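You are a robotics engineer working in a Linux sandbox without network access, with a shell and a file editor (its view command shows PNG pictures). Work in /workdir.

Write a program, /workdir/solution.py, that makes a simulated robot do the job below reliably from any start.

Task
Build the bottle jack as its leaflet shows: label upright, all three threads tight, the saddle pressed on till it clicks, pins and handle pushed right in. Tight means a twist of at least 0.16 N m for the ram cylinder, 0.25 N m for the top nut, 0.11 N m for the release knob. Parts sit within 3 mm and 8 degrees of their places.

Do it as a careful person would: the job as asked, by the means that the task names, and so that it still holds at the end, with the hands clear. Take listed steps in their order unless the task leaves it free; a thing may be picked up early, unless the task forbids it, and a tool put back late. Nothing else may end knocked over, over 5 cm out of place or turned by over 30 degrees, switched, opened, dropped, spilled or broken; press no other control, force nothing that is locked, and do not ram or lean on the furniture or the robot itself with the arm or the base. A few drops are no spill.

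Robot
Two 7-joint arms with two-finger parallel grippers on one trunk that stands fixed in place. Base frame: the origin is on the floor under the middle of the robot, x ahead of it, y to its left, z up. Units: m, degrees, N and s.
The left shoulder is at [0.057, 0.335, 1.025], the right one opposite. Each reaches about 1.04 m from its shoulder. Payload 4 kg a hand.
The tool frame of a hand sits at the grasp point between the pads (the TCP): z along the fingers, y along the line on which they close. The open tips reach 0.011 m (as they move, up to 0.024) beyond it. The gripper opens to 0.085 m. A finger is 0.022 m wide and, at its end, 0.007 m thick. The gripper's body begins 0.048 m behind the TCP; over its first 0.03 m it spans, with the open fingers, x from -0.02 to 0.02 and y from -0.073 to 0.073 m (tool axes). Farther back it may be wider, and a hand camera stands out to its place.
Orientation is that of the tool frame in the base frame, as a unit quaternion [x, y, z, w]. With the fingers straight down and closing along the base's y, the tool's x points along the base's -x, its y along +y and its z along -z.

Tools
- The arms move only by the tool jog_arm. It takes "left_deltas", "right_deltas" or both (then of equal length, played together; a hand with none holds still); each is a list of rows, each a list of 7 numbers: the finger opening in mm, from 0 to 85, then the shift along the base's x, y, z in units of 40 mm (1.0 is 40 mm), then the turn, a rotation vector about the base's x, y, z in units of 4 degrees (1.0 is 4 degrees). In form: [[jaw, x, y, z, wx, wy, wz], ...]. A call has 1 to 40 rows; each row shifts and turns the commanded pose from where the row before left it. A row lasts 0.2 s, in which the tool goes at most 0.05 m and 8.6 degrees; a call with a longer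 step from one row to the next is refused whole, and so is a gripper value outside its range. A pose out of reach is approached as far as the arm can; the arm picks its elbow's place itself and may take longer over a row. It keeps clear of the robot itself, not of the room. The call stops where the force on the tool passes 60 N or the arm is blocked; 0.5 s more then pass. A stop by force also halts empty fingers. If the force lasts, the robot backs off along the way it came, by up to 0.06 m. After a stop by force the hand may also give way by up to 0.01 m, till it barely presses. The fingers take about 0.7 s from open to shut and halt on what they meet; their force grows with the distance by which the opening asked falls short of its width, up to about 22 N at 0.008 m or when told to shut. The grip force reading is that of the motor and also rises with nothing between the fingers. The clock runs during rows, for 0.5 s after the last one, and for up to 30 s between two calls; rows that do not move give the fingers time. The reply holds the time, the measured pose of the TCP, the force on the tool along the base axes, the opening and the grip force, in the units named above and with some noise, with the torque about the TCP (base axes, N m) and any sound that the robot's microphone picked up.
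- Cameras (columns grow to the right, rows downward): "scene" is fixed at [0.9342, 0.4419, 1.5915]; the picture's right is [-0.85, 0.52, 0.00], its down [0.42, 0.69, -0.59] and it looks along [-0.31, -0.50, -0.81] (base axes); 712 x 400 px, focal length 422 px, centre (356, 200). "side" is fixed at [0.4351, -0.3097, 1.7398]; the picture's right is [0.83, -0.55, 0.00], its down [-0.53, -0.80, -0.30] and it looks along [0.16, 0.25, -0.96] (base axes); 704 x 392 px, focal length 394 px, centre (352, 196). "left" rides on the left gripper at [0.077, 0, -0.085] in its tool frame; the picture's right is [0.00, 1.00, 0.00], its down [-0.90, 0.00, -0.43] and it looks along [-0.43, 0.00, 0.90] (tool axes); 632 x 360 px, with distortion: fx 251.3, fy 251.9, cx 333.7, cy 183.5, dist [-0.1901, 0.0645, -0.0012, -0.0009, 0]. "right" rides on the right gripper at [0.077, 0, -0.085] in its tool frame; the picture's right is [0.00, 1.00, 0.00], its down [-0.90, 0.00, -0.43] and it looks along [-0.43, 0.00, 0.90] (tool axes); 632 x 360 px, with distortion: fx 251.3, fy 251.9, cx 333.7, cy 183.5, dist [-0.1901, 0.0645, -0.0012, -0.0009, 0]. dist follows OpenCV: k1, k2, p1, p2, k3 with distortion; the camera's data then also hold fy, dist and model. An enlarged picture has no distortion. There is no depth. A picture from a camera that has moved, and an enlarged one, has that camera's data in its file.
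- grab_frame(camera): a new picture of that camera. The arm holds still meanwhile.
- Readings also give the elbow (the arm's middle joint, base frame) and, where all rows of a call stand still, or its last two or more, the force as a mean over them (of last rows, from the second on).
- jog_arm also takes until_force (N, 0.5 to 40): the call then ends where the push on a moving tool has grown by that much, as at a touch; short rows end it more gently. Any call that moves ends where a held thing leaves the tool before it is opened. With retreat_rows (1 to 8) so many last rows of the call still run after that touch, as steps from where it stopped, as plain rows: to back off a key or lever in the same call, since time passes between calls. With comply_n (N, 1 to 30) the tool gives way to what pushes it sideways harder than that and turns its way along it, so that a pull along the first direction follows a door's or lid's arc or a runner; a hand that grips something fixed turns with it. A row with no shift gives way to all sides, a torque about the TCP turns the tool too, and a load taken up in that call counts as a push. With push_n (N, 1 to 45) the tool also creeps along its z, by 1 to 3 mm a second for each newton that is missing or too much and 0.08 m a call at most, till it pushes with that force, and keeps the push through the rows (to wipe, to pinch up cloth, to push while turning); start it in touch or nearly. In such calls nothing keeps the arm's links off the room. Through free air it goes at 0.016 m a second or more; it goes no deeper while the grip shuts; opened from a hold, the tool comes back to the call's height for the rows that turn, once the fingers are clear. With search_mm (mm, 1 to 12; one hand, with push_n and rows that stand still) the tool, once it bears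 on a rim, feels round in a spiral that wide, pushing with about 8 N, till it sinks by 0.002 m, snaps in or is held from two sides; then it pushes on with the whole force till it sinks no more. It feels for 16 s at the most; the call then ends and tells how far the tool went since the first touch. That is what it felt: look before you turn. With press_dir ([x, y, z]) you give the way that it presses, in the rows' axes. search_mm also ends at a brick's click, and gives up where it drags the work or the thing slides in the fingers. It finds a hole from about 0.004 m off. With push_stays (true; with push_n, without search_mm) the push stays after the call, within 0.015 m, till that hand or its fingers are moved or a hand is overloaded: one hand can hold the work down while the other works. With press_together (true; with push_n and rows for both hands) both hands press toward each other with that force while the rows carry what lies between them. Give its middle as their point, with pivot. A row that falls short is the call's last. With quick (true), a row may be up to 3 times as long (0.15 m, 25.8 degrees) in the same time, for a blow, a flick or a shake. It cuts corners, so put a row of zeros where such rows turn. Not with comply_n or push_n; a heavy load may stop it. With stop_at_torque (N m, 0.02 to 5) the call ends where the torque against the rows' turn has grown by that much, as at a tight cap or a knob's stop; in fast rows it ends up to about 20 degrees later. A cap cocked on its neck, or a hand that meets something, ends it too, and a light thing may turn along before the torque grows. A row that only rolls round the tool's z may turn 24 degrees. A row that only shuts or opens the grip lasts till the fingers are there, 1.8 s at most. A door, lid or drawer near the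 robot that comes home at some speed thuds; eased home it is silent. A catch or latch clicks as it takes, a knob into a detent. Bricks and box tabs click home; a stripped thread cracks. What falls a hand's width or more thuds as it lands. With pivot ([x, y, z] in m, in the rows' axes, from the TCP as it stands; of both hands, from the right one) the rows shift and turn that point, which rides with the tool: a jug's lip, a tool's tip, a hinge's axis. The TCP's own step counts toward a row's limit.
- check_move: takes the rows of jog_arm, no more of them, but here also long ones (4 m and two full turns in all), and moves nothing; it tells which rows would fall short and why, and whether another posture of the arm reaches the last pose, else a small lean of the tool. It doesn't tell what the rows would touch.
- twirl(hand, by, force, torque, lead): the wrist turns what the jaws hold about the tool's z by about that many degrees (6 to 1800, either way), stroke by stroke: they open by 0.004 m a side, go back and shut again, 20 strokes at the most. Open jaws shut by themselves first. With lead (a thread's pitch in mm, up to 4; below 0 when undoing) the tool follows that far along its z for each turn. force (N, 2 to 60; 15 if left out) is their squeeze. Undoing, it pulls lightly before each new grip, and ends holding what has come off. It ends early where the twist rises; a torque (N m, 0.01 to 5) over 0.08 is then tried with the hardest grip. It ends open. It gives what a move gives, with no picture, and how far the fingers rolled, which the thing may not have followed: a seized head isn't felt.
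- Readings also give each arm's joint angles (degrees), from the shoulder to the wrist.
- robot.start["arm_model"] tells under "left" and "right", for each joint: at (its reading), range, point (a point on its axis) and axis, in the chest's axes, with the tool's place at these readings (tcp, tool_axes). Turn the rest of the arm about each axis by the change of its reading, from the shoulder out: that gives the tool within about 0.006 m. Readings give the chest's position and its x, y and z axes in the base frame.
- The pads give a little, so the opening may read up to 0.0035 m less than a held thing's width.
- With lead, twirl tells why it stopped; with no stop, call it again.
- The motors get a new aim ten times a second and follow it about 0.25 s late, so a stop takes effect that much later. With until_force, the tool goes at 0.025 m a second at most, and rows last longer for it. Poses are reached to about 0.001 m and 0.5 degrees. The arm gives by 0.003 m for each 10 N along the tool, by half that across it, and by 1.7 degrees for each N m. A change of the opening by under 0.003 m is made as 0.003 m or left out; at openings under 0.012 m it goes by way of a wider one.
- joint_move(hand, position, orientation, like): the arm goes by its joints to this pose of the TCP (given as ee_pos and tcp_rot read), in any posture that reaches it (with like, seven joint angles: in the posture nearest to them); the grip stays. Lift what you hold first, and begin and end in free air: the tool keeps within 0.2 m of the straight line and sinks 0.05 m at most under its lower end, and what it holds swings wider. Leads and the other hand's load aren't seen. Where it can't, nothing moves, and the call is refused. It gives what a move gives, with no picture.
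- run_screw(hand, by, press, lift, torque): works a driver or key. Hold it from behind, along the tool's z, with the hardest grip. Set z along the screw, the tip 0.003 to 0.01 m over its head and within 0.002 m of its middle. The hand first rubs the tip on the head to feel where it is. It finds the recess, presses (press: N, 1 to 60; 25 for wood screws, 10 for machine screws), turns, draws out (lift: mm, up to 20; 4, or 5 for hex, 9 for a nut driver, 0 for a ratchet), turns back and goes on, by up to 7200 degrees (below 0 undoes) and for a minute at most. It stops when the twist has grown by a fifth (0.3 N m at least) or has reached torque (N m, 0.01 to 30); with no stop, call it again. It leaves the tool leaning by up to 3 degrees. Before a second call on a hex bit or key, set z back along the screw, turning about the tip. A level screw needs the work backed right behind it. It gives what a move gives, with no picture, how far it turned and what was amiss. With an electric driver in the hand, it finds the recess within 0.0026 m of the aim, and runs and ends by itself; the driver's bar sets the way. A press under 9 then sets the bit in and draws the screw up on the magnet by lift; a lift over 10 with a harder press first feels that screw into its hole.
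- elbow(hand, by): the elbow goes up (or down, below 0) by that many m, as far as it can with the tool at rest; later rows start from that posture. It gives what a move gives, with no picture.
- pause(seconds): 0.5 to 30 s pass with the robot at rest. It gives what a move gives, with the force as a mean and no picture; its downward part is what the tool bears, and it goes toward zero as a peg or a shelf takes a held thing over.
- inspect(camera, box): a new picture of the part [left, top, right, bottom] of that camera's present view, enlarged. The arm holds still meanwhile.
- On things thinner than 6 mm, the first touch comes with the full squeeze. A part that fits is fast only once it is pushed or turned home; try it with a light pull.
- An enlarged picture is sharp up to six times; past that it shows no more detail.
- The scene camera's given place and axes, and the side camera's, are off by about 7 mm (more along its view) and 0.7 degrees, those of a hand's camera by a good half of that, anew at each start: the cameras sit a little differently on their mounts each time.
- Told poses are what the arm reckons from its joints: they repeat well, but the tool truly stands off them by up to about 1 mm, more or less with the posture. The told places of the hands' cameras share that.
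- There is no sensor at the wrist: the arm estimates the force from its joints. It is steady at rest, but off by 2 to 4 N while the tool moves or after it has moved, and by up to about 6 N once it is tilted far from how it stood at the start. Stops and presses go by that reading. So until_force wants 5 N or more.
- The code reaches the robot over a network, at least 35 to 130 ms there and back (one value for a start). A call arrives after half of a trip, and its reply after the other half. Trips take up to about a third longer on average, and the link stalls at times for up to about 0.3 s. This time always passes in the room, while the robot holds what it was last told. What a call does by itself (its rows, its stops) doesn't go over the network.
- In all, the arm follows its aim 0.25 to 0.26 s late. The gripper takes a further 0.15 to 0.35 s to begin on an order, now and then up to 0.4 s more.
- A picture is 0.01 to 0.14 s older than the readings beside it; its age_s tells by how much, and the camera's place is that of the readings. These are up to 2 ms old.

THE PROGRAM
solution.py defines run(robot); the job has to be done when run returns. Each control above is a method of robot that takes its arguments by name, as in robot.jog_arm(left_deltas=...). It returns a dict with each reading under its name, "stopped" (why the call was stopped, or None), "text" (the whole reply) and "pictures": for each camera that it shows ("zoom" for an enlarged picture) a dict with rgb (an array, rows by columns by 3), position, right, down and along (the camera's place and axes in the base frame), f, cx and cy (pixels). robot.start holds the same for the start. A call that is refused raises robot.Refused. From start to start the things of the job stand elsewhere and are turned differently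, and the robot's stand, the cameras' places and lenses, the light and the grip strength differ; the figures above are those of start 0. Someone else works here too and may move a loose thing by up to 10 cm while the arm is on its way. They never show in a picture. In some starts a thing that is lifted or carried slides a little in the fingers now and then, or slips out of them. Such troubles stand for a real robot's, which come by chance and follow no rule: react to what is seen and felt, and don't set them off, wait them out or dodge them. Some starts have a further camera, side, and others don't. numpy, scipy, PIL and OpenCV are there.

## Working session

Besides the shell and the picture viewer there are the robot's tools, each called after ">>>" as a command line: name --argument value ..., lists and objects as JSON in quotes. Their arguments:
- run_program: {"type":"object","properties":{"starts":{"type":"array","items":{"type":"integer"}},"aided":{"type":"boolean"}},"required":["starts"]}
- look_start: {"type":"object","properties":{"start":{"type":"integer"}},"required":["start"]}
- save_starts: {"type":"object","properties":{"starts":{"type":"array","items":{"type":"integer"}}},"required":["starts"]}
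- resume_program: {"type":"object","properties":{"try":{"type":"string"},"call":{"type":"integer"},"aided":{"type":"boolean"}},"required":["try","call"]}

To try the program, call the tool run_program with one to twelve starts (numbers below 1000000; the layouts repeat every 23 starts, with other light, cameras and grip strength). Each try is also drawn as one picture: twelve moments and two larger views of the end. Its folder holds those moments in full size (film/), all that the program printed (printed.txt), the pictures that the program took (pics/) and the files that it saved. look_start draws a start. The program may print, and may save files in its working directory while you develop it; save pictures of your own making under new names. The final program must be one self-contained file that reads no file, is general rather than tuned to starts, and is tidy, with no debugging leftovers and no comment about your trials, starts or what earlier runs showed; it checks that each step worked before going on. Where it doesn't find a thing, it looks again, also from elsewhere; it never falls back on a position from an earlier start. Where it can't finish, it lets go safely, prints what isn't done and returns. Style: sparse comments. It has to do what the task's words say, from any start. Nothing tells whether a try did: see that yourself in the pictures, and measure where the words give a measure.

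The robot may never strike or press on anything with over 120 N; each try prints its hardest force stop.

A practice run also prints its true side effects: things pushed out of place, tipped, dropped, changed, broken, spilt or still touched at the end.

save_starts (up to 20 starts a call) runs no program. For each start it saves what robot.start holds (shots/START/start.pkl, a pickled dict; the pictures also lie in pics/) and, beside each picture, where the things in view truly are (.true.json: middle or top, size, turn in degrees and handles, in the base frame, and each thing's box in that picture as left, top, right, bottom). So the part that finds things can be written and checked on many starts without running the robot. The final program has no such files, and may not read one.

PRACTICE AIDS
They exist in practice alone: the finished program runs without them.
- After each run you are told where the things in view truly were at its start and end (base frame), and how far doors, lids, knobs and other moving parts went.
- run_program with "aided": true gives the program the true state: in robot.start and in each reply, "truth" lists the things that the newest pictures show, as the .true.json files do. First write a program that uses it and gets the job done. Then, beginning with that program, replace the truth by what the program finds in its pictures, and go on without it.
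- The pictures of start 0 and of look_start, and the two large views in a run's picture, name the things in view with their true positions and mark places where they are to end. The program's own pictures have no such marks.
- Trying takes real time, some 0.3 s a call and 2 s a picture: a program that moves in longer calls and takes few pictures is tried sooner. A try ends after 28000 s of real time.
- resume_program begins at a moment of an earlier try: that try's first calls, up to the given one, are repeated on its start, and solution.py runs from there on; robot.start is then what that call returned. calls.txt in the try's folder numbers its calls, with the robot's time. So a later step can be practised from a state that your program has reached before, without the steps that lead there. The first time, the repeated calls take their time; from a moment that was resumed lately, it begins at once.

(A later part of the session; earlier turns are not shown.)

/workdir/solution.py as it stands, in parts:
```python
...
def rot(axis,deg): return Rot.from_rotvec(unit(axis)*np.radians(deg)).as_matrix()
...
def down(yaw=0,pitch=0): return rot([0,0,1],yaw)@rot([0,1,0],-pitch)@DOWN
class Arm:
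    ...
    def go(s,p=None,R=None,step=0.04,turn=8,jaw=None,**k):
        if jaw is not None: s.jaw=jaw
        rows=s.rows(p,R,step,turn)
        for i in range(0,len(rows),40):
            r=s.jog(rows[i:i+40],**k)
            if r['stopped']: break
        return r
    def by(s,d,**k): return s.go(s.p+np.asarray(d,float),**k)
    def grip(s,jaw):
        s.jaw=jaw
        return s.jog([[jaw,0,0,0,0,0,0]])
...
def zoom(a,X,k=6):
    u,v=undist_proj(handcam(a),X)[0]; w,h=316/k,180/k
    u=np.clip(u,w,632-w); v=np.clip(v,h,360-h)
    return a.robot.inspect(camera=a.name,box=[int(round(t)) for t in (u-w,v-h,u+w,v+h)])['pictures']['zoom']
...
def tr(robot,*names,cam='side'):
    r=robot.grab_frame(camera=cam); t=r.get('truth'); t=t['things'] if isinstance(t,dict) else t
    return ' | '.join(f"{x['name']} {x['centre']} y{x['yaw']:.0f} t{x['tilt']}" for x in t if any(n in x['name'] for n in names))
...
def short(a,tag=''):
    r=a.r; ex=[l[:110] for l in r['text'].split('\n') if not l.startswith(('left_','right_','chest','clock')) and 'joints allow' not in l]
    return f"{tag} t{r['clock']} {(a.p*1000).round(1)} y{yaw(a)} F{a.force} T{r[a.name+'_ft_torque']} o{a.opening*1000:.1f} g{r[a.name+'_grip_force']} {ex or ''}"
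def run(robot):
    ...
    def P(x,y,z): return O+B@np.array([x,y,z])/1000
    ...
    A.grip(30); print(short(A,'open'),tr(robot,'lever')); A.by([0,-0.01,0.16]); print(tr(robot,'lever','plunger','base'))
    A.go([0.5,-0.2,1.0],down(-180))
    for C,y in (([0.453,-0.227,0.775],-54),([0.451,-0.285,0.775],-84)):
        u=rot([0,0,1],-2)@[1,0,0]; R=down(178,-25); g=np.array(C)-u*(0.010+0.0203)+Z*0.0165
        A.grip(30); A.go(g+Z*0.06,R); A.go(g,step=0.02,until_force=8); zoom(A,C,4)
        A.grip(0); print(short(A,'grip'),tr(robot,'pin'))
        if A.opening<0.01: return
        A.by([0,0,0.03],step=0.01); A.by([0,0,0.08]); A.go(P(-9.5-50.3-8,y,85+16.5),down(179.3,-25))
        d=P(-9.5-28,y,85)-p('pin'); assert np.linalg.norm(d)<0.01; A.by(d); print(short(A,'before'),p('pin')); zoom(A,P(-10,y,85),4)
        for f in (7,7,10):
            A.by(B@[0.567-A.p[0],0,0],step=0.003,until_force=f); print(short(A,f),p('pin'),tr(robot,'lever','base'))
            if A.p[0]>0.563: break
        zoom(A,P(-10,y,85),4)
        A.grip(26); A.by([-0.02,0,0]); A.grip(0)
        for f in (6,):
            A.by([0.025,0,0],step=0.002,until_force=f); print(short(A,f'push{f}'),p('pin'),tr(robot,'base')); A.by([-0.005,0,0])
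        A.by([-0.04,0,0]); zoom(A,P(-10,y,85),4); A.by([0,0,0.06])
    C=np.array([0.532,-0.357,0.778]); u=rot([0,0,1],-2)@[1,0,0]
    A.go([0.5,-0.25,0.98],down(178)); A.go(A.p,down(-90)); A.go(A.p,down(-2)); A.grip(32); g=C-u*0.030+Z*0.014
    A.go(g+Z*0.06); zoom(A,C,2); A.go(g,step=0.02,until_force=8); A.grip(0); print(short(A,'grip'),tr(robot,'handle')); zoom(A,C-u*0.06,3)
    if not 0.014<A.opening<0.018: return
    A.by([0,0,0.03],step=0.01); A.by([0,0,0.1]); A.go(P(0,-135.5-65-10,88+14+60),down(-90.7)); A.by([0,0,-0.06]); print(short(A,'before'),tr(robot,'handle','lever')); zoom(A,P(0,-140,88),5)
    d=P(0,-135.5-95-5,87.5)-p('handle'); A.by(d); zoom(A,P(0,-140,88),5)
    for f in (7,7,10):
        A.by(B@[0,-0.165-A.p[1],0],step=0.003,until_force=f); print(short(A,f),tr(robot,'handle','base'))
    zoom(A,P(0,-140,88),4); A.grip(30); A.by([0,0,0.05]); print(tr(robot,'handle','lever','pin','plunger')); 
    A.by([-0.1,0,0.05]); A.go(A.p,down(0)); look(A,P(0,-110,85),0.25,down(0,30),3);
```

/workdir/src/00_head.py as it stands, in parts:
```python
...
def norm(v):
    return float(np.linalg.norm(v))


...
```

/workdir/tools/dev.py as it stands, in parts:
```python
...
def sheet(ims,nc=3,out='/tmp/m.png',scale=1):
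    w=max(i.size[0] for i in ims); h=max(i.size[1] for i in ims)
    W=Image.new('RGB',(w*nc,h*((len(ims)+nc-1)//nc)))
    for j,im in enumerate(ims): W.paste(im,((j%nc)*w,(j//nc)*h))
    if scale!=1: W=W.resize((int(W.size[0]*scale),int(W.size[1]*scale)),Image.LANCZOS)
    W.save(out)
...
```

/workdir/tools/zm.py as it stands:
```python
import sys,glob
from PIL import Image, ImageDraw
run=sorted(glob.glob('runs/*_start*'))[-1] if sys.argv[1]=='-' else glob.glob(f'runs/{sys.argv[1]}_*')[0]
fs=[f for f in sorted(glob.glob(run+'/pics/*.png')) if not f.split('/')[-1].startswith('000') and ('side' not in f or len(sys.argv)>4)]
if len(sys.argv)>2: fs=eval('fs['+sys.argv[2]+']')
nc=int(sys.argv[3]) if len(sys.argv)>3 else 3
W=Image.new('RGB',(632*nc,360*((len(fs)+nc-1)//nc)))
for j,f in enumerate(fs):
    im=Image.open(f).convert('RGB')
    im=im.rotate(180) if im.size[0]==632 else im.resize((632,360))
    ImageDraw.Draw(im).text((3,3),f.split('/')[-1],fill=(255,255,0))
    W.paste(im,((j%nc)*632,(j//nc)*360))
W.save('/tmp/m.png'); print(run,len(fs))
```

```bash
cd /workdir; tail -2 runs/042_start14/calls.txt; python3 - <<'E'
src=open('solution.py').read()
a=src.index("    A.jaw=0\n"); b=src.index("        d=P(-9.5-28,y,85)")
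add='''    A.by([0,0,0.1])
    for C,y in (([0.515,-0.094,0.747],-84),):
        u=rot([0,0,1],-27)@[1,0,0]; R=down(153,-25); g=np.array(C)-u*(0.010+0.0203)+Z*0.0205
        A.grip(30); A.go(g+Z*0.12,R); A.go(g,step=0.02,until_force=8); zoom(A,C,4)
        A.grip(0); print(short(A,'grip'),tr(robot,'pin'))
        if A.opening<0.01: return
        A.by([0,0,0.03],step=0.01); A.by([0,0,0.08]); A.go(P(-9.5-50.3-18,y,85+16.5),down(179.3,-30)); print(tr(robot,'pin'))
'''
src=src[:a]+add+src[b:]
src=src.replace("np.linalg.norm(d)<0.01","np.linalg.norm(d)<0.025")
open('solution.py','w').write(src)
E
cat > /tmp/n.sh <<'E'
tail -1 $(ls -d /workdir/runs/* | tail -1)/calls.txt
E
```

```text
359 837.5 s jog_arm
360 837.6 s grab_frame
```

>>> resume_program --try "runs/042_start14" --call 359 --aided true

```text
start 14: the program ran to its end; ended at 849 s after 7 calls; force stops 0; side effects: none; picture: runs/043_start14/film.png
truly, at the start (base frame, m): tank o-ring middle [0.53, 0.159, 0.769], turned -90.0 degrees; oil tank middle [0.697, 0.04, 0.79], turned -44.0 degrees; jack ram middle [0.63, 0.255, 0.82], turned -90.0 degrees; wiper ring middle [0.542, 0.254, 0.769], turned -90.0 degrees; pump plunger middle [0.575, -0.228, 0.786], turned -92.0 degrees; pump lever middle [0.395, 0.041, 0.753], turned 146.0 degrees; clevis pin middle [0.453, -0.227, 0.775], turned -92.0 degrees; clevis pin middle [0.451, -0.285, 0.775], turned -92.0 degrees; jack handle middle [0.532, -0.357, 0.778], turned -2.0 degrees; ram cylinder middle [0.706, -0.113, 0.756], turned -48.0 degrees; top nut middle [0.47, -0.123, 0.753], turned -128.0 degrees; jack saddle middle [0.635, -0.23, 0.758], turned -92.0 degrees; release knob middle [0.62, -0.142, 0.753], turned 12.0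 degrees; jack parts board middle [0.622, 0.203, 0.755], turned -90.0 degrees; jack parts board middle [0.534, -0.292, 0.759], turned -92.0 degrees; jack base middle [0.589, -0.04, 0.788], turned -90.0 degrees
truly, at the end (base frame, m): oil tank middle [0.599, -0.005, 0.813], turned -91.0 degrees; jack ram middle [0.599, -0.006, 0.83], turned -91.0 degrees; wiper ring middle [0.599, -0.006, 0.887], turned -90.0 degrees; pump plunger middle [0.597, -0.089, 0.796], turned 89.0 degrees; pump lever middle [0.597, -0.094, 0.826], turned -91.0 degrees; clevis pin middle [0.598, -0.06, 0.824], turned -91.0 degrees; clevis pin middle [0.525, -0.086, 0.755], turned -64.0 degrees; jack handle middle [0.532, -0.357, 0.778], turned -2.0 degrees; top nut middle [0.599, -0.006, 0.876], turned 176.0 degrees; jack saddle middle [0.599, -0.006, 0.905], turned -92.0 degrees; release knob middle [0.555, -0.049, 0.771], turned 69.0 degrees; jack base middle [0.588, -0.04, 0.788], turned -91.0 degrees; jack parts board middle [0.534, -0.292, 0.759], turned -92.0 degrees; jack parts board middle [0.622, 0.203, 0.755], turned -90.0 degrees; o-ring carton middle [0.459, 0.426, 0.75], turned -4.0 degrees; paste tin middle [0.559, 0.426, 0.749], turned -90.0 degrees
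grip t849.0 [487.9 -79.9 766.8] y153.0 F[-1.8 -0.1 -1.1] T[-0.1, -0.39, 0.23] o0.0 g28.3  clevis pin [0.598, -0.06, 0.824] y-91 t0 | clevis pin [0.525, -0.086, 0.755] y-64 t26
```

```bash
cd /workdir; python3 - <<'E'
src=open('solution.py').read()
a=src.index("    for C,y in (([0.515"); b=src.index("    C=np.array([0.532,-0.357,0.778])")
src=src[:a]+src[b:]
open('solution.py','w').write(src)
E
```

```text
(no output)
```

>>> resume_program --try "runs/042_start14" --call 359 --aided true

```text
start 14: the program ran to its end; ended at 878 s after 34 calls; force stops 0; side effects: none; picture: runs/044_start14/film.png
truly, at the start (base frame, m): tank o-ring middle [0.53, 0.159, 0.769], turned -90.0 degrees; oil tank middle [0.697, 0.04, 0.79], turned -44.0 degrees; jack ram middle [0.63, 0.255, 0.82], turned -90.0 degrees; wiper ring middle [0.542, 0.254, 0.769], turned -90.0 degrees; pump plunger middle [0.575, -0.228, 0.786], turned -92.0 degrees; pump lever middle [0.395, 0.041, 0.753], turned 146.0 degrees; clevis pin middle [0.453, -0.227, 0.775], turned -92.0 degrees; clevis pin middle [0.451, -0.285, 0.775], turned -92.0 degrees; jack handle middle [0.532, -0.357, 0.778], turned -2.0 degrees; ram cylinder middle [0.706, -0.113, 0.756], turned -48.0 degrees; top nut middle [0.47, -0.123, 0.753], turned -128.0 degrees; jack saddle middle [0.635, -0.23, 0.758], turned -92.0 degrees; release knob middle [0.62, -0.142, 0.753], turned 12.0 degrees; jack parts board middle [0.622, 0.203, 0.755], turned -90.0 degrees; jack parts board middle [0.534, -0.292, 0.759], turned -92.0 degrees; jack base middle [0.589, -0.04, 0.788], turned -90.0 degrees
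truly, at the end (base frame, m): oil tank middle [0.599, -0.005, 0.813], turned -91.0 degrees; jack ram middle [0.599, -0.006, 0.83], turned -91.0 degrees; wiper ring middle [0.599, -0.006, 0.887], turned -90.0 degrees; pump plunger middle [0.597, -0.09, 0.796], turned 89.0 degrees; pump lever middle [0.597, -0.094, 0.826], turned -91.0 degrees; clevis pin middle [0.598, -0.06, 0.826], turned -91.0 degrees; clevis pin middle [0.523, -0.091, 0.755], turned -88.0 degrees; jack handle middle [0.597, -0.2, 0.819], turned -90.0 degrees; top nut middle [0.599, -0.006, 0.876], turned 176.0 degrees; jack saddle middle [0.599, -0.006, 0.905], turned -92.0 degrees; release knob middle [0.555, -0.049, 0.771], turned 69.0 degrees; jack base middle [0.588, -0.04, 0.788], turned -91.0 degrees; jack parts board middle [0.534, -0.293, 0.759], turned -92.0 degrees; o-ring carton middle [0.459, 0.426, 0.75], turned -4.0 degrees; paste tin middle [0.559, 0.426, 0.749], turned -90.0 degrees; jack parts board middle [0.622, 0.203, 0.755], turned -90.0 degrees
grip t854.4 [ 501.7 -356.5  791.8] y-1.8 F[0.1 1.5 0.1] T[-0.22, 0.01, -0.05] o15.1 g34.6  jack handle [0.532, -0.357, 0.778] y-2 t3
before t861.5 [ 596.5 -216.5  841.4] y-90.6 F[ 0.3 -0.1 -1.7] T[-0.03, -0.02, 0.06] o15.1 g35.0  pump lever [0.597, -0.094, 0.826] y-91 t0 | jack handle [0.596, -0.247, 0.828] y-91 t3
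7 t866.8 [ 597.  -168.5  840.6] y-90.6 F[-0.3 -4.4 -0.4] T[0.08, -0.18, -0.26] o15.1 g35.0  jack handle [0.596, -0.198, 0.827] y-91 t3 | jack base [0.588, -0.04, 0.788] y-91 t0
7 t867.9 [ 597.1 -168.4  840.5] y-90.8 F[-0.9 -7.3  0.2] T[0.09, -0.22, -0.23] o15.1 g34.9  jack handle [0.596, -0.198, 0.827] y-91 t3 | jack base [0.588, -0.04, 0.788] y-91 t0
10 t869.1 [ 597.1 -168.   840.6] y-90.9 F[ -1.7 -10.6  -0.2] T[0.05, -0.25, -0.23] o15.1 g34.3  jack handle [0.596, -0.198, 0.827] y-91 t3 | jack base [0.588, -0.04, 0.788] y-91 t0
pump plunger [0.597, -0.09, 0.796] y89 t0 | pump lever [0.597, -0.094, 0.826] y-91 t2 | clevis pin [0.598, -0.06, 0.826] y-91 t9 | clevis pin [0.523, -0.091, 0.755] y-88 t35 | jack handle [0.597, -0.2, 0.819] y-90 t5
```

```bash
cd /workdir; python3 tools/zm.py - -6: 2
```

```text
runs/044_start14 6
```

View /tmp/m.png

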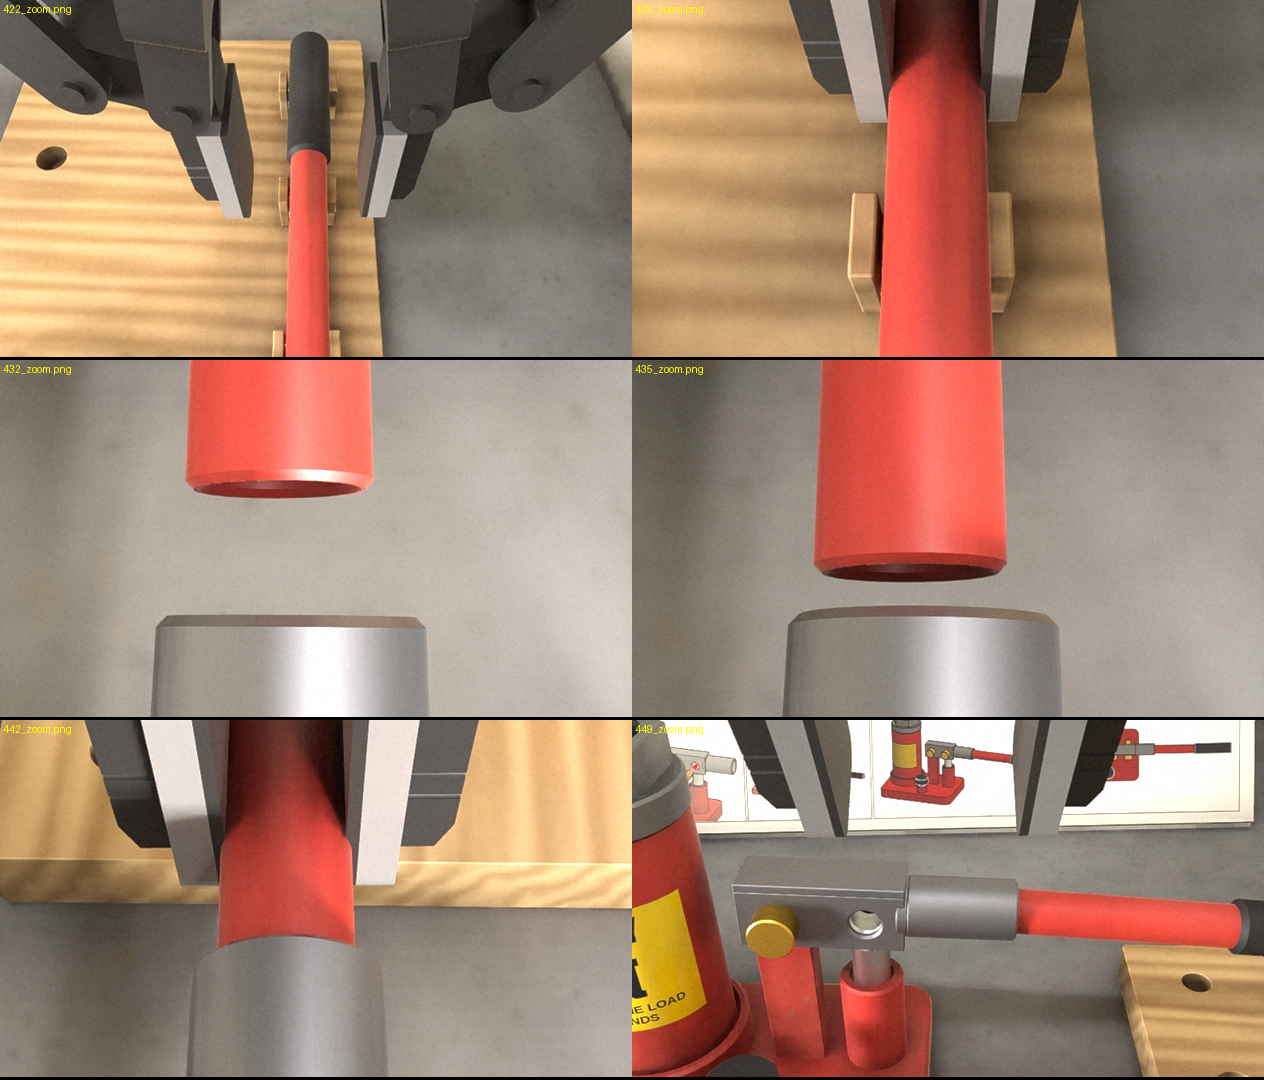

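```bash
cd /workdir; cat tools/dev.py | cut -c1-220 | head -90; cat tools/zm.py; python3 - <<'E'
import pickle,numpy as np
s=pickle.load(open('shots/0/start.pkl','rb'))
print(s.keys())
for h in ('left','right'):
    m=s['arm_model'][h]
    for k,v in m.items(): print(h,k,v)
print({k:(v if k!='rgb' else v.shape) for k,v in s['pictures']['left'].items()})
E
```

```text
import sys,glob,pickle,numpy as np
from PIL import Image,ImageDraw
np.set_printoptions(precision=3, suppress=True, linewidth=200)
for f in sorted(glob.glob('/workdir/src/[0-8]*.py')): exec(compile(open(f).read(),f,'exec'))
def overlay(view,items,k=1,crop=None,text=''):
    im=Image.fromarray(view.rgb).resize((view.size[0]*k,view.size[1]*k),Image.BICUBIC); d=ImageDraw.Draw(im)
    for it in items:
        T,e=it[1],it[0]
        if isinstance(e,Shape): e=e.seen(T,view.eye,view.screens+list(it[2] if len(it)>2 else []))
        uv=(view.project(apply(T,e.at))[0]+0.5)*k
        for u,v in uv: d.rectangle([u-1,v-1,u,v],fill=(0,255,0))
    if crop: im=im.crop([c*k for c in crop])
    if view.size[0]==632: im=im.rotate(180)
    ImageDraw.Draw(im).text((3,3),text,fill=(255,255,0))
    return im
def sheet(ims,nc=3,out='/tmp/m.png',scale=1):
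    w=max(i.size[0] for i in ims); h=max(i.size[1] for i in ims)
    W=Image.new('RGB',(w*nc,h*((len(ims)+nc-1)//nc)))
    for j,im in enumerate(ims): W.paste(im,((j%nc)*w,(j//nc)*h))
    if scale!=1: W=W.resize((int(W.size[0]*scale),int(W.size[1]*scale)),Image.LANCZOS)
    W.save(out)
def show(T): return f"{(pos(T)*1000).round(2)} rv {np.degrees(rotvec(T)).round(2)}"
from scipy.optimize import least_squares
def toolpose(pic): return camera_pose(pic)@inv(MOUNT)
def mkview(e,D=None):
    D=EYE if D is None else D
    tool=toolpose(e['pic']); pads,body=gripper(int(round(e['w']*1000)))
    v=View(e['pic'],tool@D@MOUNT,[s.moved(tool) for s in pads+body[:-3]]); v.tool=tool
    return v
import builtins
def dimfit(build,P,free,T,views,give,cam=False,spreads=(2,1.2,.7,.4,.25,.2),others=(),eps=0.3,D=None,quiet=False):
    """free dims + pose (+ camera correction) + per-picture shift"""
    P=dict(P); D=EYE.copy() if D is None else D; T0=T.copy(); P0=dict(P)
    groups={}; gi=[groups.setdefault(tuple(np.round(pos(v.tool),3)),len(groups)) for v in views]
    E=np.zeros((len(groups),3))
    for sp in np.repeat(spreads,2):
        sh=build(**P); rows=[]; rhs=[]; ws=[]
        dd=[]
        for k in free:
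            for h in (0.003,-0.003):
                s2=build(**{**P,k:P[k]+h})
                if len(s2.at)==len(sh.at): break
            dd.append((s2.at-sh.at)/h)
        index={tuple(a):i for i,a in enumerate(np.c_[sh.at,sh.along])}
        n=6+len(free)+6+3*len(groups); sc=[]
        for v,g in zip(views,gi):
            if cam: v.T=v.tool@D@MOUNT
            base=v.T.copy(); v.T=shift(E[g])@v.T
            e=sh.seen(T,v.eye,[*v.screens,*others]); ins=v.lay(T,e)[4]
            J,off,w,sure=match(v,T,e,sp*MM); v.T=base
            if not len(off): continue
            ids=np.array([index[tuple(a)] for a in np.c_[e.at,e.along][ins]])
            A=np.zeros((len(off),n)); A[:,:6]=J
            for j,d in enumerate(dd): A[:,6+j]=(J[:,:3]*d[ids]).sum(1)
            if cam:
                M=inv(v.tool@D)@T; pl=J[:,:3]@M[:3,:3].T; at=apply(M,e.at[ins]); A[:,6+len(free):12+len(free)]=-np.c_[pl,np.cross(at,pl)]
            A[:,12+len(free)+3*g:15+len(free)+3*g]=-J[:,:3]@T[:3,:3].T
            rows.append(A); rhs.append(off); ws.append(w*sure/(6*MM*(sp*MM)**2)); sc.append(w@sure/w.sum())
        A=np.vstack(rows); b=np.concatenate(rhs); w=np.concatenate(ws)
        pr=1/np.r_[np.maximum(give,1e-6),[3.]*len(free),slack(4,4,4,.5,.5,.5),[eps*MM]*E.size]**2
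        x0=np.r_[twist_of(inv(T0)@T),[P[k]-P0[k] for k in free],twist_of(D),E.ravel()]
        H=A.T@(A*w[:,None])+np.diag(pr); x=np.linalg.solve(H,A.T@(w*b)-pr*x0)
        T=T@from_twist(x[:6])
        for j,k in enumerate(free): P[k]+=x[6+j]
        if cam: D=D@from_twist(x[6+len(free):12+len(free)])
        E+=x[12+len(free):].reshape(-1,3)
    sd=np.sqrt(np.diag(np.linalg.inv(H)))
    if not quiet:
        print('T',show(T),'score',np.round(sc,2)); print('  ',' '.join(f"{k}={P[k]:.2f}({sd[6+j]:.2f})" for j,k in enumerate(free)))
        if cam: print('D',show(D),'\nE',(E*1000).round(2).tolist())
    return P,T,D
def sift_calib(es,eps=0.25):
    sift=cv2.SIFT_create(contrastThreshold=0.008,enable_precise_upscale=True); F=[]; groups={}
    for e in es:
        v=mkview(e); g=cv2.cvtColor(v.rgb,cv2.COLOR_RGB2GRAY)
        k,d=sift.detectAndCompute(g,None); uv=np.array([p.pt for p in k]); sz=np.array([p.size for p in k])
        ray=unit(np.c_[(uv-v.centre)/v.f,np.ones(len(uv))])
        ok=~hidden(v.eye+ray@v.T[:3,:3].T*0.3,v.eye,v.screens)&(sz/v.f<0.02)
        d=np.sqrt(d/d.sum(1,keepdims=True))
        F.append((groups.setdefault(tuple(np.round(pos(v.tool),3)),len(groups)),v.tool,ray[ok]@MOUNT[:3,:3].T,d[ok]))
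    M=[]
    for i,a in enumerate(F):
        for b in F[:i]:
            if a[0]==b[0]: continue
            s=a[3]@b[3].T; j=s.argmax(1); o=np.sort(s,1); good=(np.sqrt(2-2*o[:,-1].clip(0,1))<0.8*np.sqrt(2-2*o[:,-2].clip(0,1)))&(s.argmax(0)[j]==np.arange(len(j)))
            for k in np.flatnonzero(good): M.append((a[0],b[0],a[1],b[1],a[2][k],b[2][j[k]]))
    ga,gb,Ta,Tb,ra,rb=map(np.array,zip(*M)); n=len(groups)
    def res(x,full=False):
        D=from_twist(x[:6]); E=x[6:].reshape(-1,3); c=apply(D,pos(MOUNT))
        def f(T,r,g): return T[:,:3,:3]@c+T[:,:3,3]+E[g], np.einsum('nij,nj->ni',T[:,:3,:3],r@D[:3,:3].T)
import sys,glob
from PIL import Image, ImageDraw
run=sorted(glob.glob('runs/*_start*'))[-1] if sys.argv[1]=='-' else glob.glob(f'runs/{sys.argv[1]}_*')[0]
fs=[f for f in sorted(glob.glob(run+'/pics/*.png')) if not f.split('/')[-1].startswith('000') and ('side' not in f or len(sys.argv)>4)]
if len(sys.argv)>2: fs=eval('fs['+sys.argv[2]+']')
nc=int(sys.argv[3]) if len(sys.argv)>3 else 3
W=Image.new('RGB',(632*nc,360*((len(fs)+nc-1)//nc)))
for j,f in enumerate(fs):
    im=Image.open(f).convert('RGB')
    im=im.rotate(180) if im.size[0]==632 else im.resize((632,360))
    ImageDraw.Draw(im).text((3,3),f.split('/')[-1],fill=(255,255,0))
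    W.paste(im,((j%nc)*632,(j//nc)*360))
W.save('/tmp/m.png'); print(run,len(fs))
dict_keys(['stopped', 'text', 'clock', 'left_ee_pos', 'left_tcp_rot', 'left_contact_force', 'left_ft_torque', 'left_opening', 'left_grip_force', 'left_joint angles', 'left_elbow', 'right_ee_pos', 'right_tcp_rot', 'right_contact_force', 'right_ft_torque', 'right_opening', 'right_grip_force', 'right_joint angles', 'right_elbow', 'chest position', 'chest axes', 'pictures', 'arm_model'])
left at [-31.34, 37.6, -74.67, 88.03, 36.34, 82.29, 134.74]
left range [[-175.0, 175.0], [-126.0, 126.0], [-175.0, 175.0], [2.0, 145.0], [-175.0, 175.0], [-117.0, 117.0], [-175.0, 175.0]]
left point [[0.06, 0.33, -0.1284], [0.0572, 0.3346, 0.0], [0.1635, 0.4068, 0.1667], [0.2698, 0.4696, 0.3371], [0.4121, 0.319, 0.313], [0.4859, 0.2444, 0.2988], [0.4856, 0.2441, 0.1313]]
left axis [[0.0, 0.0, -1.0], [-0.5202, 0.8541, 0.0], [0.5211, 0.3174, 0.7923], [0.5151, 0.6233, -0.5884], [0.6981, -0.7034, -0.1339], [0.7097, 0.7046, -0.0014], [-0.0008, -0.0012, -1.0]]
left slides [False, False, False, False, False, False, False]
left tcp [0.4855, 0.2439, -0.0107]
left tool_axes [[-1.0, -0.0009, 0.0008], [-0.0009, 1.0, -0.0012], [-0.0008, -0.0012, -1.0]]
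right at [-9.02, 18.27, -45.03, 87.46, 13.05, 79.65, 143.07]
right range [[-175.0, 175.0], [-126.0, 126.0], [-175.0, 175.0], [2.0, 145.0], [-175.0, 175.0], [-117.0, 117.0], [-175.0, 175.0]]
right point [[0.06, -0.33, -0.1284], [0.0592, -0.3353, 0.0], [0.1233, -0.3519, 0.1998], [0.1849, -0.3572, 0.401], [0.3453, -0.2289, 0.365], [0.4285, -0.1662, 0.346], [0.4285, -0.166, 0.1786]]
right axis [[0.0, 0.0, 1.0], [0.1567, 0.9876, 0.0], [-0.3095, 0.0491, -0.9496], [-0.5528, 0.8033, 0.2217], [-0.7866, -0.5908, 0.1793], [-0.6006, 0.7995, -0.0005], [-0.0006, 0.0001, 1.0]]
right slides [False, False, False, False, False, False, False]
right tcp [0.4286, -0.1661, 0.0365]
right tool_axes [[-1.0, 0.0003, -0.0006], [0.0003, 1.0, -0.0001], [0.0006, -0.0001, -1.0]]
{'position': array([0.4084, 0.2447, 1.0973]), 'right': array([-2.e-04,  1.e+00,  3.e-04]), 'down': array([9.026e-01, 1.000e-04, 4.305e-01]), 'along': array([ 4.305e-01,  3.000e-04, -9.026e-01]), 'f': 251.3, 'cx': 333.7, 'cy': 183.5, 'fy': 251.9, 'dist': array([-0.1901,  0.0645, -0.0012, -0.0009,  0.    ]), 'model': 'radial', 'age_s': 0.05, 'rgb': (360, 632, 3)}
```

```bash
cd /workdir; cat tools/lay.py | head -30; python3 tools/lay.py | cut -c1-230 | head -44
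```

```text
import json,glob,pickle
import numpy as np
T={}
for s in range(20):
    d={}
    for f in glob.glob(f'shots/{s}/pics/*.true.json'):
        for t in json.load(open(f))['things']:
            d[(t['name'],tuple(t['centre']))]=t
    T[s]=d
names=sorted({k[0] for d in T.values() for k in d})
print(names)
for n in names:
    if n in('paste tin','o-ring carton'): continue
    print(n)
    out=[]
    for s in T:
        for k,t in T[s].items():
            if k[0]==n: out.append(f"{s}:{t['centre']} y{t['yaw']:.0f} t{t['tilt']}".replace(', ',','))
    print('  ', [t['size'] for d in T.values() for k,t in d.items() if k[0]==n][0], ' | '.join(out))
for s in range(20):
    d=pickle.load(open(f'shots/{s}/start.pkl','rb'))
    print(s,list(d['pictures']),d['chest position'],d['left_ee_pos'],d['right_ee_pos'],d['pictures']['left']['f'],d['pictures']['left']['rgb'].shape,d['pictures']['left'].get('dist'))
['clevis pin', 'jack base', 'jack handle', 'jack parts board', 'jack ram', 'jack saddle', 'o-ring carton', 'oil tank', 'paste tin', 'pump lever', 'pump plunger', 'ram cylinder', 'release knob', 'tank o-ring', 'top nut', 'wiper rin
clevis pin
   [0.016, 0.04, 0.016] 0:[0.525,-0.258,0.775] y-71 t0 | 0:[0.544,-0.313,0.775] y-71 t0 | 1:[0.509,-0.296,0.775] y-83 t0 | 1:[0.516,-0.353,0.775] y-83 t0 | 2:[0.419,-0.213,0.775] y-80 t0 | 2:[0.429,-0.27,0.775] y-80 t0 | 3:[0.496,
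jack base
   [0.142, 0.1, 0.096] 4:[0.589,-0.04,0.788] y-90 t0 | 5:[0.689,-0.09,0.788] y-90 t0 | 6:[0.689,0.01,0.788] y-90 t0 | 7:[0.689,-0.09,0.788] y-90 t0 | 8:[0.589,0.01,0.788] y-90 t0 | 9:[0.689,-0.04,0.788] y-90 t0 | 10:[0.689,-0.04,0
jack handle
   [0.19, 0.02, 0.02] 0:[0.645,-0.351,0.778] y19 t4 | 1:[0.608,-0.411,0.778] y7 t4 | 2:[0.523,-0.323,0.778] y10 t4 | 3:[0.547,-0.286,0.778] y-14 t4 | 4:[0.595,-0.38,0.778] y-6 t4 | 5:[0.655,-0.431,0.778] y7 t4 | 6:[0.662,-0.25,0.7
jack parts board
   [0.176, 0.26, 0.03] 0:[0.724,0.171,0.755] y-89 t0 | 1:[0.574,0.141,0.755] y-90 t0 | 1:[0.6,-0.347,0.759] y-83 t0 | 2:[0.509,0.265,0.755] y-90 t0 | 2:[0.512,-0.26,0.759] y-80 t0 | 3:[0.563,-0.224,0.759] y-104 t0 | 3:[0.601,0.228
jack ram
   [0.024, 0.024, 0.149] 0:[0.731,0.223,0.82] y-89 t0 | 1:[0.582,0.193,0.82] y-90 t0 | 2:[0.516,0.317,0.82] y-90 t0 | 3:[0.605,0.281,0.82] y-86 t0 | 4:[0.53,0.253,0.82] y-78 t0 | 5:[0.628,0.161,0.82] y-80 t0 | 6:[0.657,0.277,0.82]
jack saddle
   [0.036, 0.036, 0.02] 0:[0.696,-0.196,0.758] y-71 t0 | 1:[0.688,-0.269,0.758] y-83 t0 | 2:[0.699,-0.195,0.75] y-156 t0 | 3:[0.71,-0.056,0.75] y171 t0 | 4:[0.705,-0.261,0.758] y-96 t0 | 5:[0.79,-0.141,0.75] y49 t0 | 6:[0.808,-0.0
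oil tank
   [0.056, 0.056, 0.1] 0:[0.703,0.334,0.79] y72 t0 | 1:[0.69,-0.12,0.79] y-2 t0 | 2:[0.597,0.308,0.808] y-90 t0 | 3:[0.625,0.386,0.79] y-123 t0 | 4:[0.712,0.039,0.79] y175 t0 | 5:[0.708,0.285,0.79] y152 t0 | 6:[0.854,0.278,0.79] y
pump lever
   [0.096, 0.021, 0.025] 0:[0.58,-0.02,0.753] y108 t0 | 1:[0.416,-0.133,0.753] y113 t0 | 2:[0.377,-0.037,0.753] y77 t0 | 3:[0.705,0.038,0.753] y-56 t0 | 4:[0.581,-0.282,0.771] y-96 t0 | 5:[0.619,-0.338,0.771] y-83 t0 | 6:[0.639,-0
pump plunger
   [0.02, 0.014, 0.08] 0:[0.639,-0.215,0.786] y-71 t0 | 1:[0.629,-0.276,0.786] y-83 t0 | 2:[0.538,-0.188,0.786] y-80 t0 | 3:[0.615,-0.169,0.786] y-104 t0 | 4:[0.646,-0.254,0.786] y-96 t0 | 5:[0.677,-0.296,0.786] y-83 t0 | 6:[0.702
ram cylinder
   [0.032, 0.032, 0.118] 0:[0.503,0.049,0.756] y-70 t90 | 1:[0.672,-0.017,0.756] y-56 t90 | 2:[0.465,0.106,0.756] y10 t90 | 3:[0.437,0.054,0.756] y-136 t90 | 4:[0.404,-0.051,0.756] y-177 t90 | 5:[0.565,0.265,0.756] y164 t90 | 6:[0
release knob
   [0.026, 0.026, 0.027] 0:[0.859,-0.004,0.753] y-24 t0 | 1:[0.672,-0.192,0.753] y-62 t0 | 2:[0.714,-0.123,0.753] y-145 t0 | 3:[0.426,-0.056,0.753] y135 t0 | 4:[0.685,-0.128,0.753] y163 t0 | 5:[0.539,-0.143,0.753] y-26 t0 | 6:[0.7
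tank o-ring
   [0.058, 0.058, 0.006] 0:[0.633,0.124,0.769] y-89 t0 | 1:[0.482,0.096,0.769] y-90 t0 | 2:[0.417,0.22,0.769] y-90 t0 | 3:[0.512,0.177,0.769] y-86 t0 | 4:[0.453,0.137,0.769] y-78 t0 | 5:[0.546,0.048,0.769] y-80 t0 | 6:[0.541,0.2,0
top nut
   [0.057, 0.057, 0.026] 0:[0.725,0.131,0.771] y-89 t0 | 1:[0.558,0.287,0.753] y10 t0 | 2:[0.457,-0.068,0.753] y98 t0 | 3:[0.604,0.188,0.771] y-86 t0 | 4:[0.4,0.038,0.753] y-19 t0 | 5:[0.636,0.069,0.771] y-80 t0 | 6:[0.478,-0.049,
wiper ring
   [0.035, 0.035, 0.006] 0:[0.643,0.219,0.769] y-89 t0 | 1:[0.494,0.191,0.769] y-90 t0 | 2:[0.429,0.315,0.769] y-90 t0 | 3:[0.518,0.273,0.769] y-86 t0 | 4:[0.444,0.232,0.769] y-78 t0 | 5:[0.542,0.144,0.769] y-80 t0 | 6:[0.57,0.291
0 ['scene', 'right', 'left', 'side'] [-0.0, 0.0001, 1.0248] [0.4856, 0.2439, 1.014] [0.4284, -0.1663, 1.0613] 251.3 (360, 632, 3) [-0.1901  0.0645 -0.0012 -0.0009  0.    ]
1 ['scene', 'right', 'left', 'side'] [0.0004, -0.0, 1.0247] [0.4998, 0.213, 0.9907] [0.5328, -0.331, 1.0075] 251.3 (360, 632, 3) [-0.1901  0.0645 -0.0012 -0.0009  0.    ]
2 ['scene', 'right', 'left', 'side'] [0.0003, -0.0, 1.0249] [0.4753, 0.2633, 1.0165] [0.4421, -0.1268, 1.042] 251.3 (360, 632, 3) [-0.1901  0.0645 -0.0012 -0.0009  0.    ]
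3 ['scene', 'right', 'left', 'side'] [-0.0001, 0.0, 1.025] [0.5323, 0.3311, 0.9984] [0.5016, -0.2084, 1.006] 251.3 (360, 632, 3) [-0.1901  0.0645 -0.0012 -0.0009  0.    ]
4 ['scene', 'right', 'left', 'side'] [-0.0, 0.0, 1.0248] [0.5131, 0.178, 1.0202] [0.4289, -0.1654, 1.0909] 251.3 (360, 632, 3) [-0.1901  0.0645 -0.0012 -0.0009  0.    ]
5 ['scene', 'right', 'left', 'side'] [-0.0001, -0.0, 1.0248] [0.4409, 0.1319, 1.0605] [0.4893, -0.237, 1.0595] 251.3 (360, 632, 3) [-0.1901  0.0645 -0.0012 -0.0009  0.    ]
6 ['scene', 'right', 'left', 'side'] [-0.0, 0.0001, 1.0248] [0.5039, 0.2034, 1.0479] [0.4299, -0.1632, 1.0835] 251.3 (360, 632, 3) [-0.1901  0.0645 -0.0012 -0.0009  0.    ]
7 ['scene', 'right', 'left', 'side'] [-0.0, -0.0001, 1.0247] [0.4508, 0.0924, 1.0493] [0.5003, -0.2124, 1.0523] 251.3 (360, 632, 3) [-0.1901  0.0645 -0.0012 -0.0009  0.    ]
8 ['scene', 'right', 'left', 'side'] [0.0001, -0.0001, 1.0248] [0.5119, 0.3619, 1.0375] [0.5161, -0.1689, 0.9895] 251.3 (360, 632, 3) [-0.1901  0.0645 -0.0012 -0.0009  0.    ]
9 ['scene', 'right', 'left', 'side'] [-0.0002, 0.0001, 1.0249] [0.4938, 0.2273, 1.0586] [0.4455, -0.1168, 1.0486] 251.3 (360, 632, 3) [-0.1901  0.0645 -0.0012 -0.0009  0.    ]
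10 ['scene', 'right', 'left', 'side'] [-0.0001, -0.0, 1.0248] [0.5009, 0.2106, 1.0533] [0.5256, -0.1377, 0.9875] 251.3 (360, 632, 3) [-0.1901  0.0645 -0.0012 -0.0009  0.    ]
11 ['scene', 'right', 'left', 'side'] [-0.0001, 0.0001, 1.0249] [0.4485, 0.1025, 1.0883] [0.4695, -0.2739, 1.0929] 251.3 (360, 632, 3) [-0.1901  0.0645 -0.0012 -0.0009  0.    ]
12 ['scene', 'right', 'left', 'side'] [0.0, 0.0002, 1.0249] [0.4896, 0.2353, 1.0699] [0.4989, -0.215, 1.0051] 251.3 (360, 632, 3) [-0.1901  0.0645 -0.0012 -0.0009  0.    ]
13 ['scene', 'right', 'left', 'side'] [-0.0001, 0.0, 1.0245] [0.4439, 0.1193, 1.0486] [0.5446, -0.3553, 1.013] 251.3 (360, 632, 3) [-0.1901  0.0645 -0.0012 -0.0009  0.    ]
14 ['scene', 'right', 'left', 'side'] [-0.0002, 0.0, 1.0248] [0.5052, 0.2006, 0.9872] [0.4973, -0.2186, 1.0082] 251.3 (360, 632, 3) [-0.1901  0.0645 -0.0012 -0.0009  0.    ]
```

```bash
cd /workdir; python3 - <<'E'
import sys; sys.path.insert(0,'tools')
from dev import *
L=pickle.load(open('runs/007_start14/log.pkl','rb'))
print(len(L),L[0].keys())
print([(i,e.get('tag') or e.get('name'),e.get('hand')) for i,e in enumerate(L)])
ims=[]
for i,e in enumerate(L):
    im=Image.fromarray(e['pic']['rgb']).rotate(180).resize((237,135),Image.LANCZOS); ImageDraw.Draw(im).text((3,3),str(i),fill=(255,255,0)); ims.append(im)
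sheet(ims,8)
E
```

```text
69 dict_keys(['tag', 'hand', 'p', 'R', 'w', 'q', 'pic'])
[(0, 'pads', 'right'), (1, 'pads', 'right'), (2, 'pads', 'right'), (3, 'pads', 'right'), (4, 'pads', 'left'), (5, 'pads', 'left'), (6, 'pads', 'left'), (7, 'pads', 'left'), (8, 'base', 'right'), (9, 'socket', 'right'), (10, 'knob', 'right'), (11, 'cyl', 'right'), (12, 'tank', 'right'), (13, 'base', 'right'), (14, 'socket', 'right'), (15, 'knob', 'right'), (16, 'cyl', 'right'), (17, 'tank', 'right'), (18, 'base', 'right'), (19, 'socket', 'right'), (20, 'knob', 'right'), (21, 'cyl', 'right'), (22, 'tank', 'right'), (23, 'base', 'right'), (24, 'socket', 'right'), (25, 'knob', 'right'), (26, 'cyl', 'right'), (27, 'tank', 'right'), (28, 'base', 'right'), (29, 'socket', 'right'), (30, 'knob', 'right'), (31, 'cyl', 'right'), (32, 'tank', 'right'), (33, 'board2', 'right'), (34, 'plunger', 'right'), (35, 'saddle', 'right'), (36, 'pins', 'right'), (37, 'handle', 'right'), (38, 'nut', 'right'), (39, 'board2', 'right'), (40, 'plunger', 'right'), (41, 'saddle', 'right'), (42, 'pins', 'right'), (43, 'handle', 'right'), (44, 'nut', 'right'), (45, 'board2', 'right'), (46, 'plunger', 'right'), (47, 'saddle', 'right'), (48, 'pins', 'right'), (49, 'handle', 'right'), (50, 'nut', 'right'), (51, 'board1', 'left'), (52, 'ram', 'left'), (53, 'ramtop', 'left'), (54, 'oring', 'left'), (55, 'wiper', 'left'), (56, 'board1', 'left'), (57, 'ram', 'left'), (58, 'ramtop', 'left'), (59, 'oring', 'left'), (60, 'wiper', 'left'), (61, 'board1', 'left'), (62, 'ram', 'left'), (63, 'ramtop', 'left'), (64, 'oring', 'left'), (65, 'wiper', 'left'), (66, 'lever', 'left'), (67, 'lever', 'left'), (68, 'lever', 'left')]
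```

View /tmp/m.png

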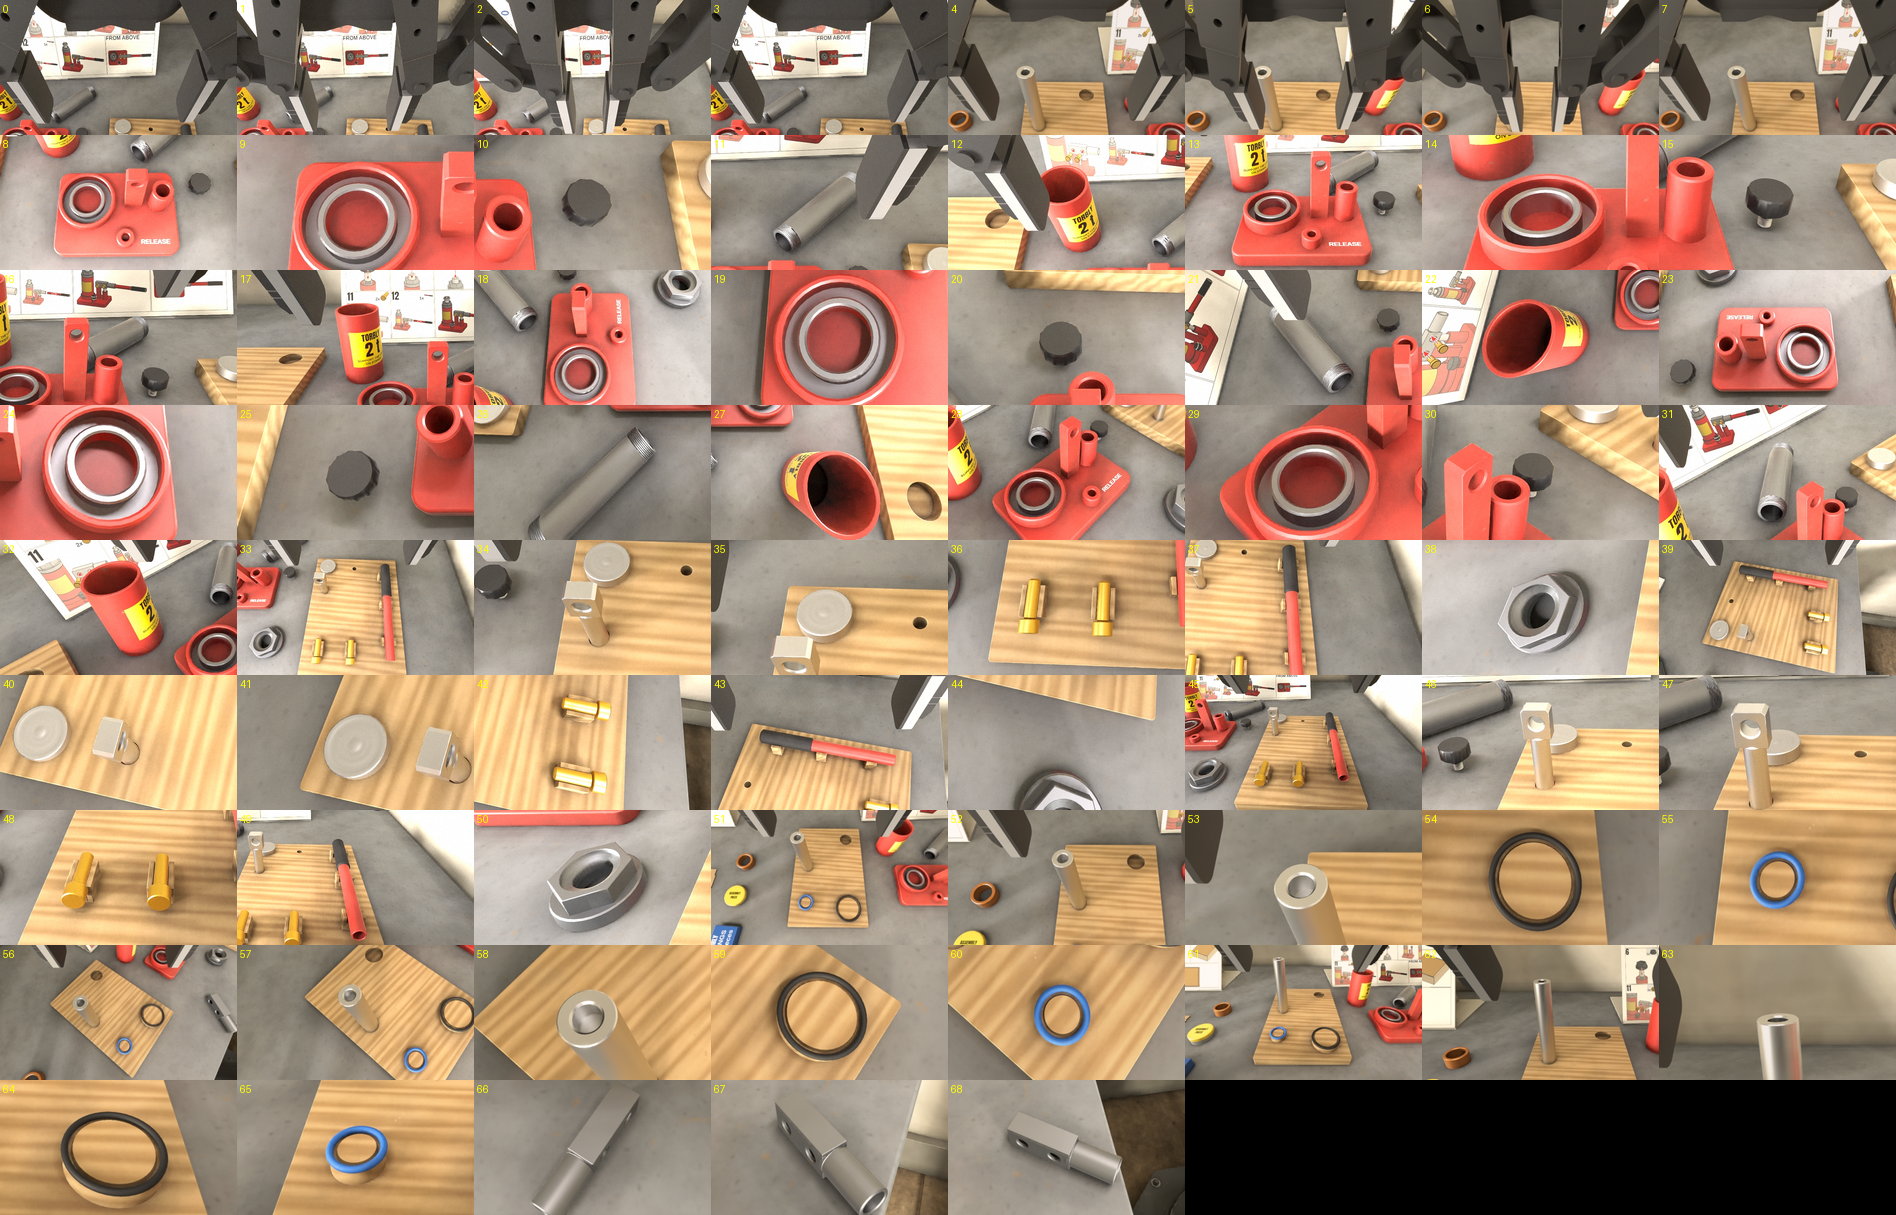

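```bash
cd /workdir; python3 - <<'E'
import sys; sys.path.insert(0,'tools')
from dev import *
L=pickle.load(open('runs/007_start14/log.pkl','rb')); M=pickle.load(open('runs/021_start14/log.pkl','rb'))
ims=[Image.fromarray(e['pic']['rgb']).rotate(180) for e in M+[L[i] for i in (26,17,32,67,15)]]
sheet(ims,3)
E
```

```text
(no output)
```

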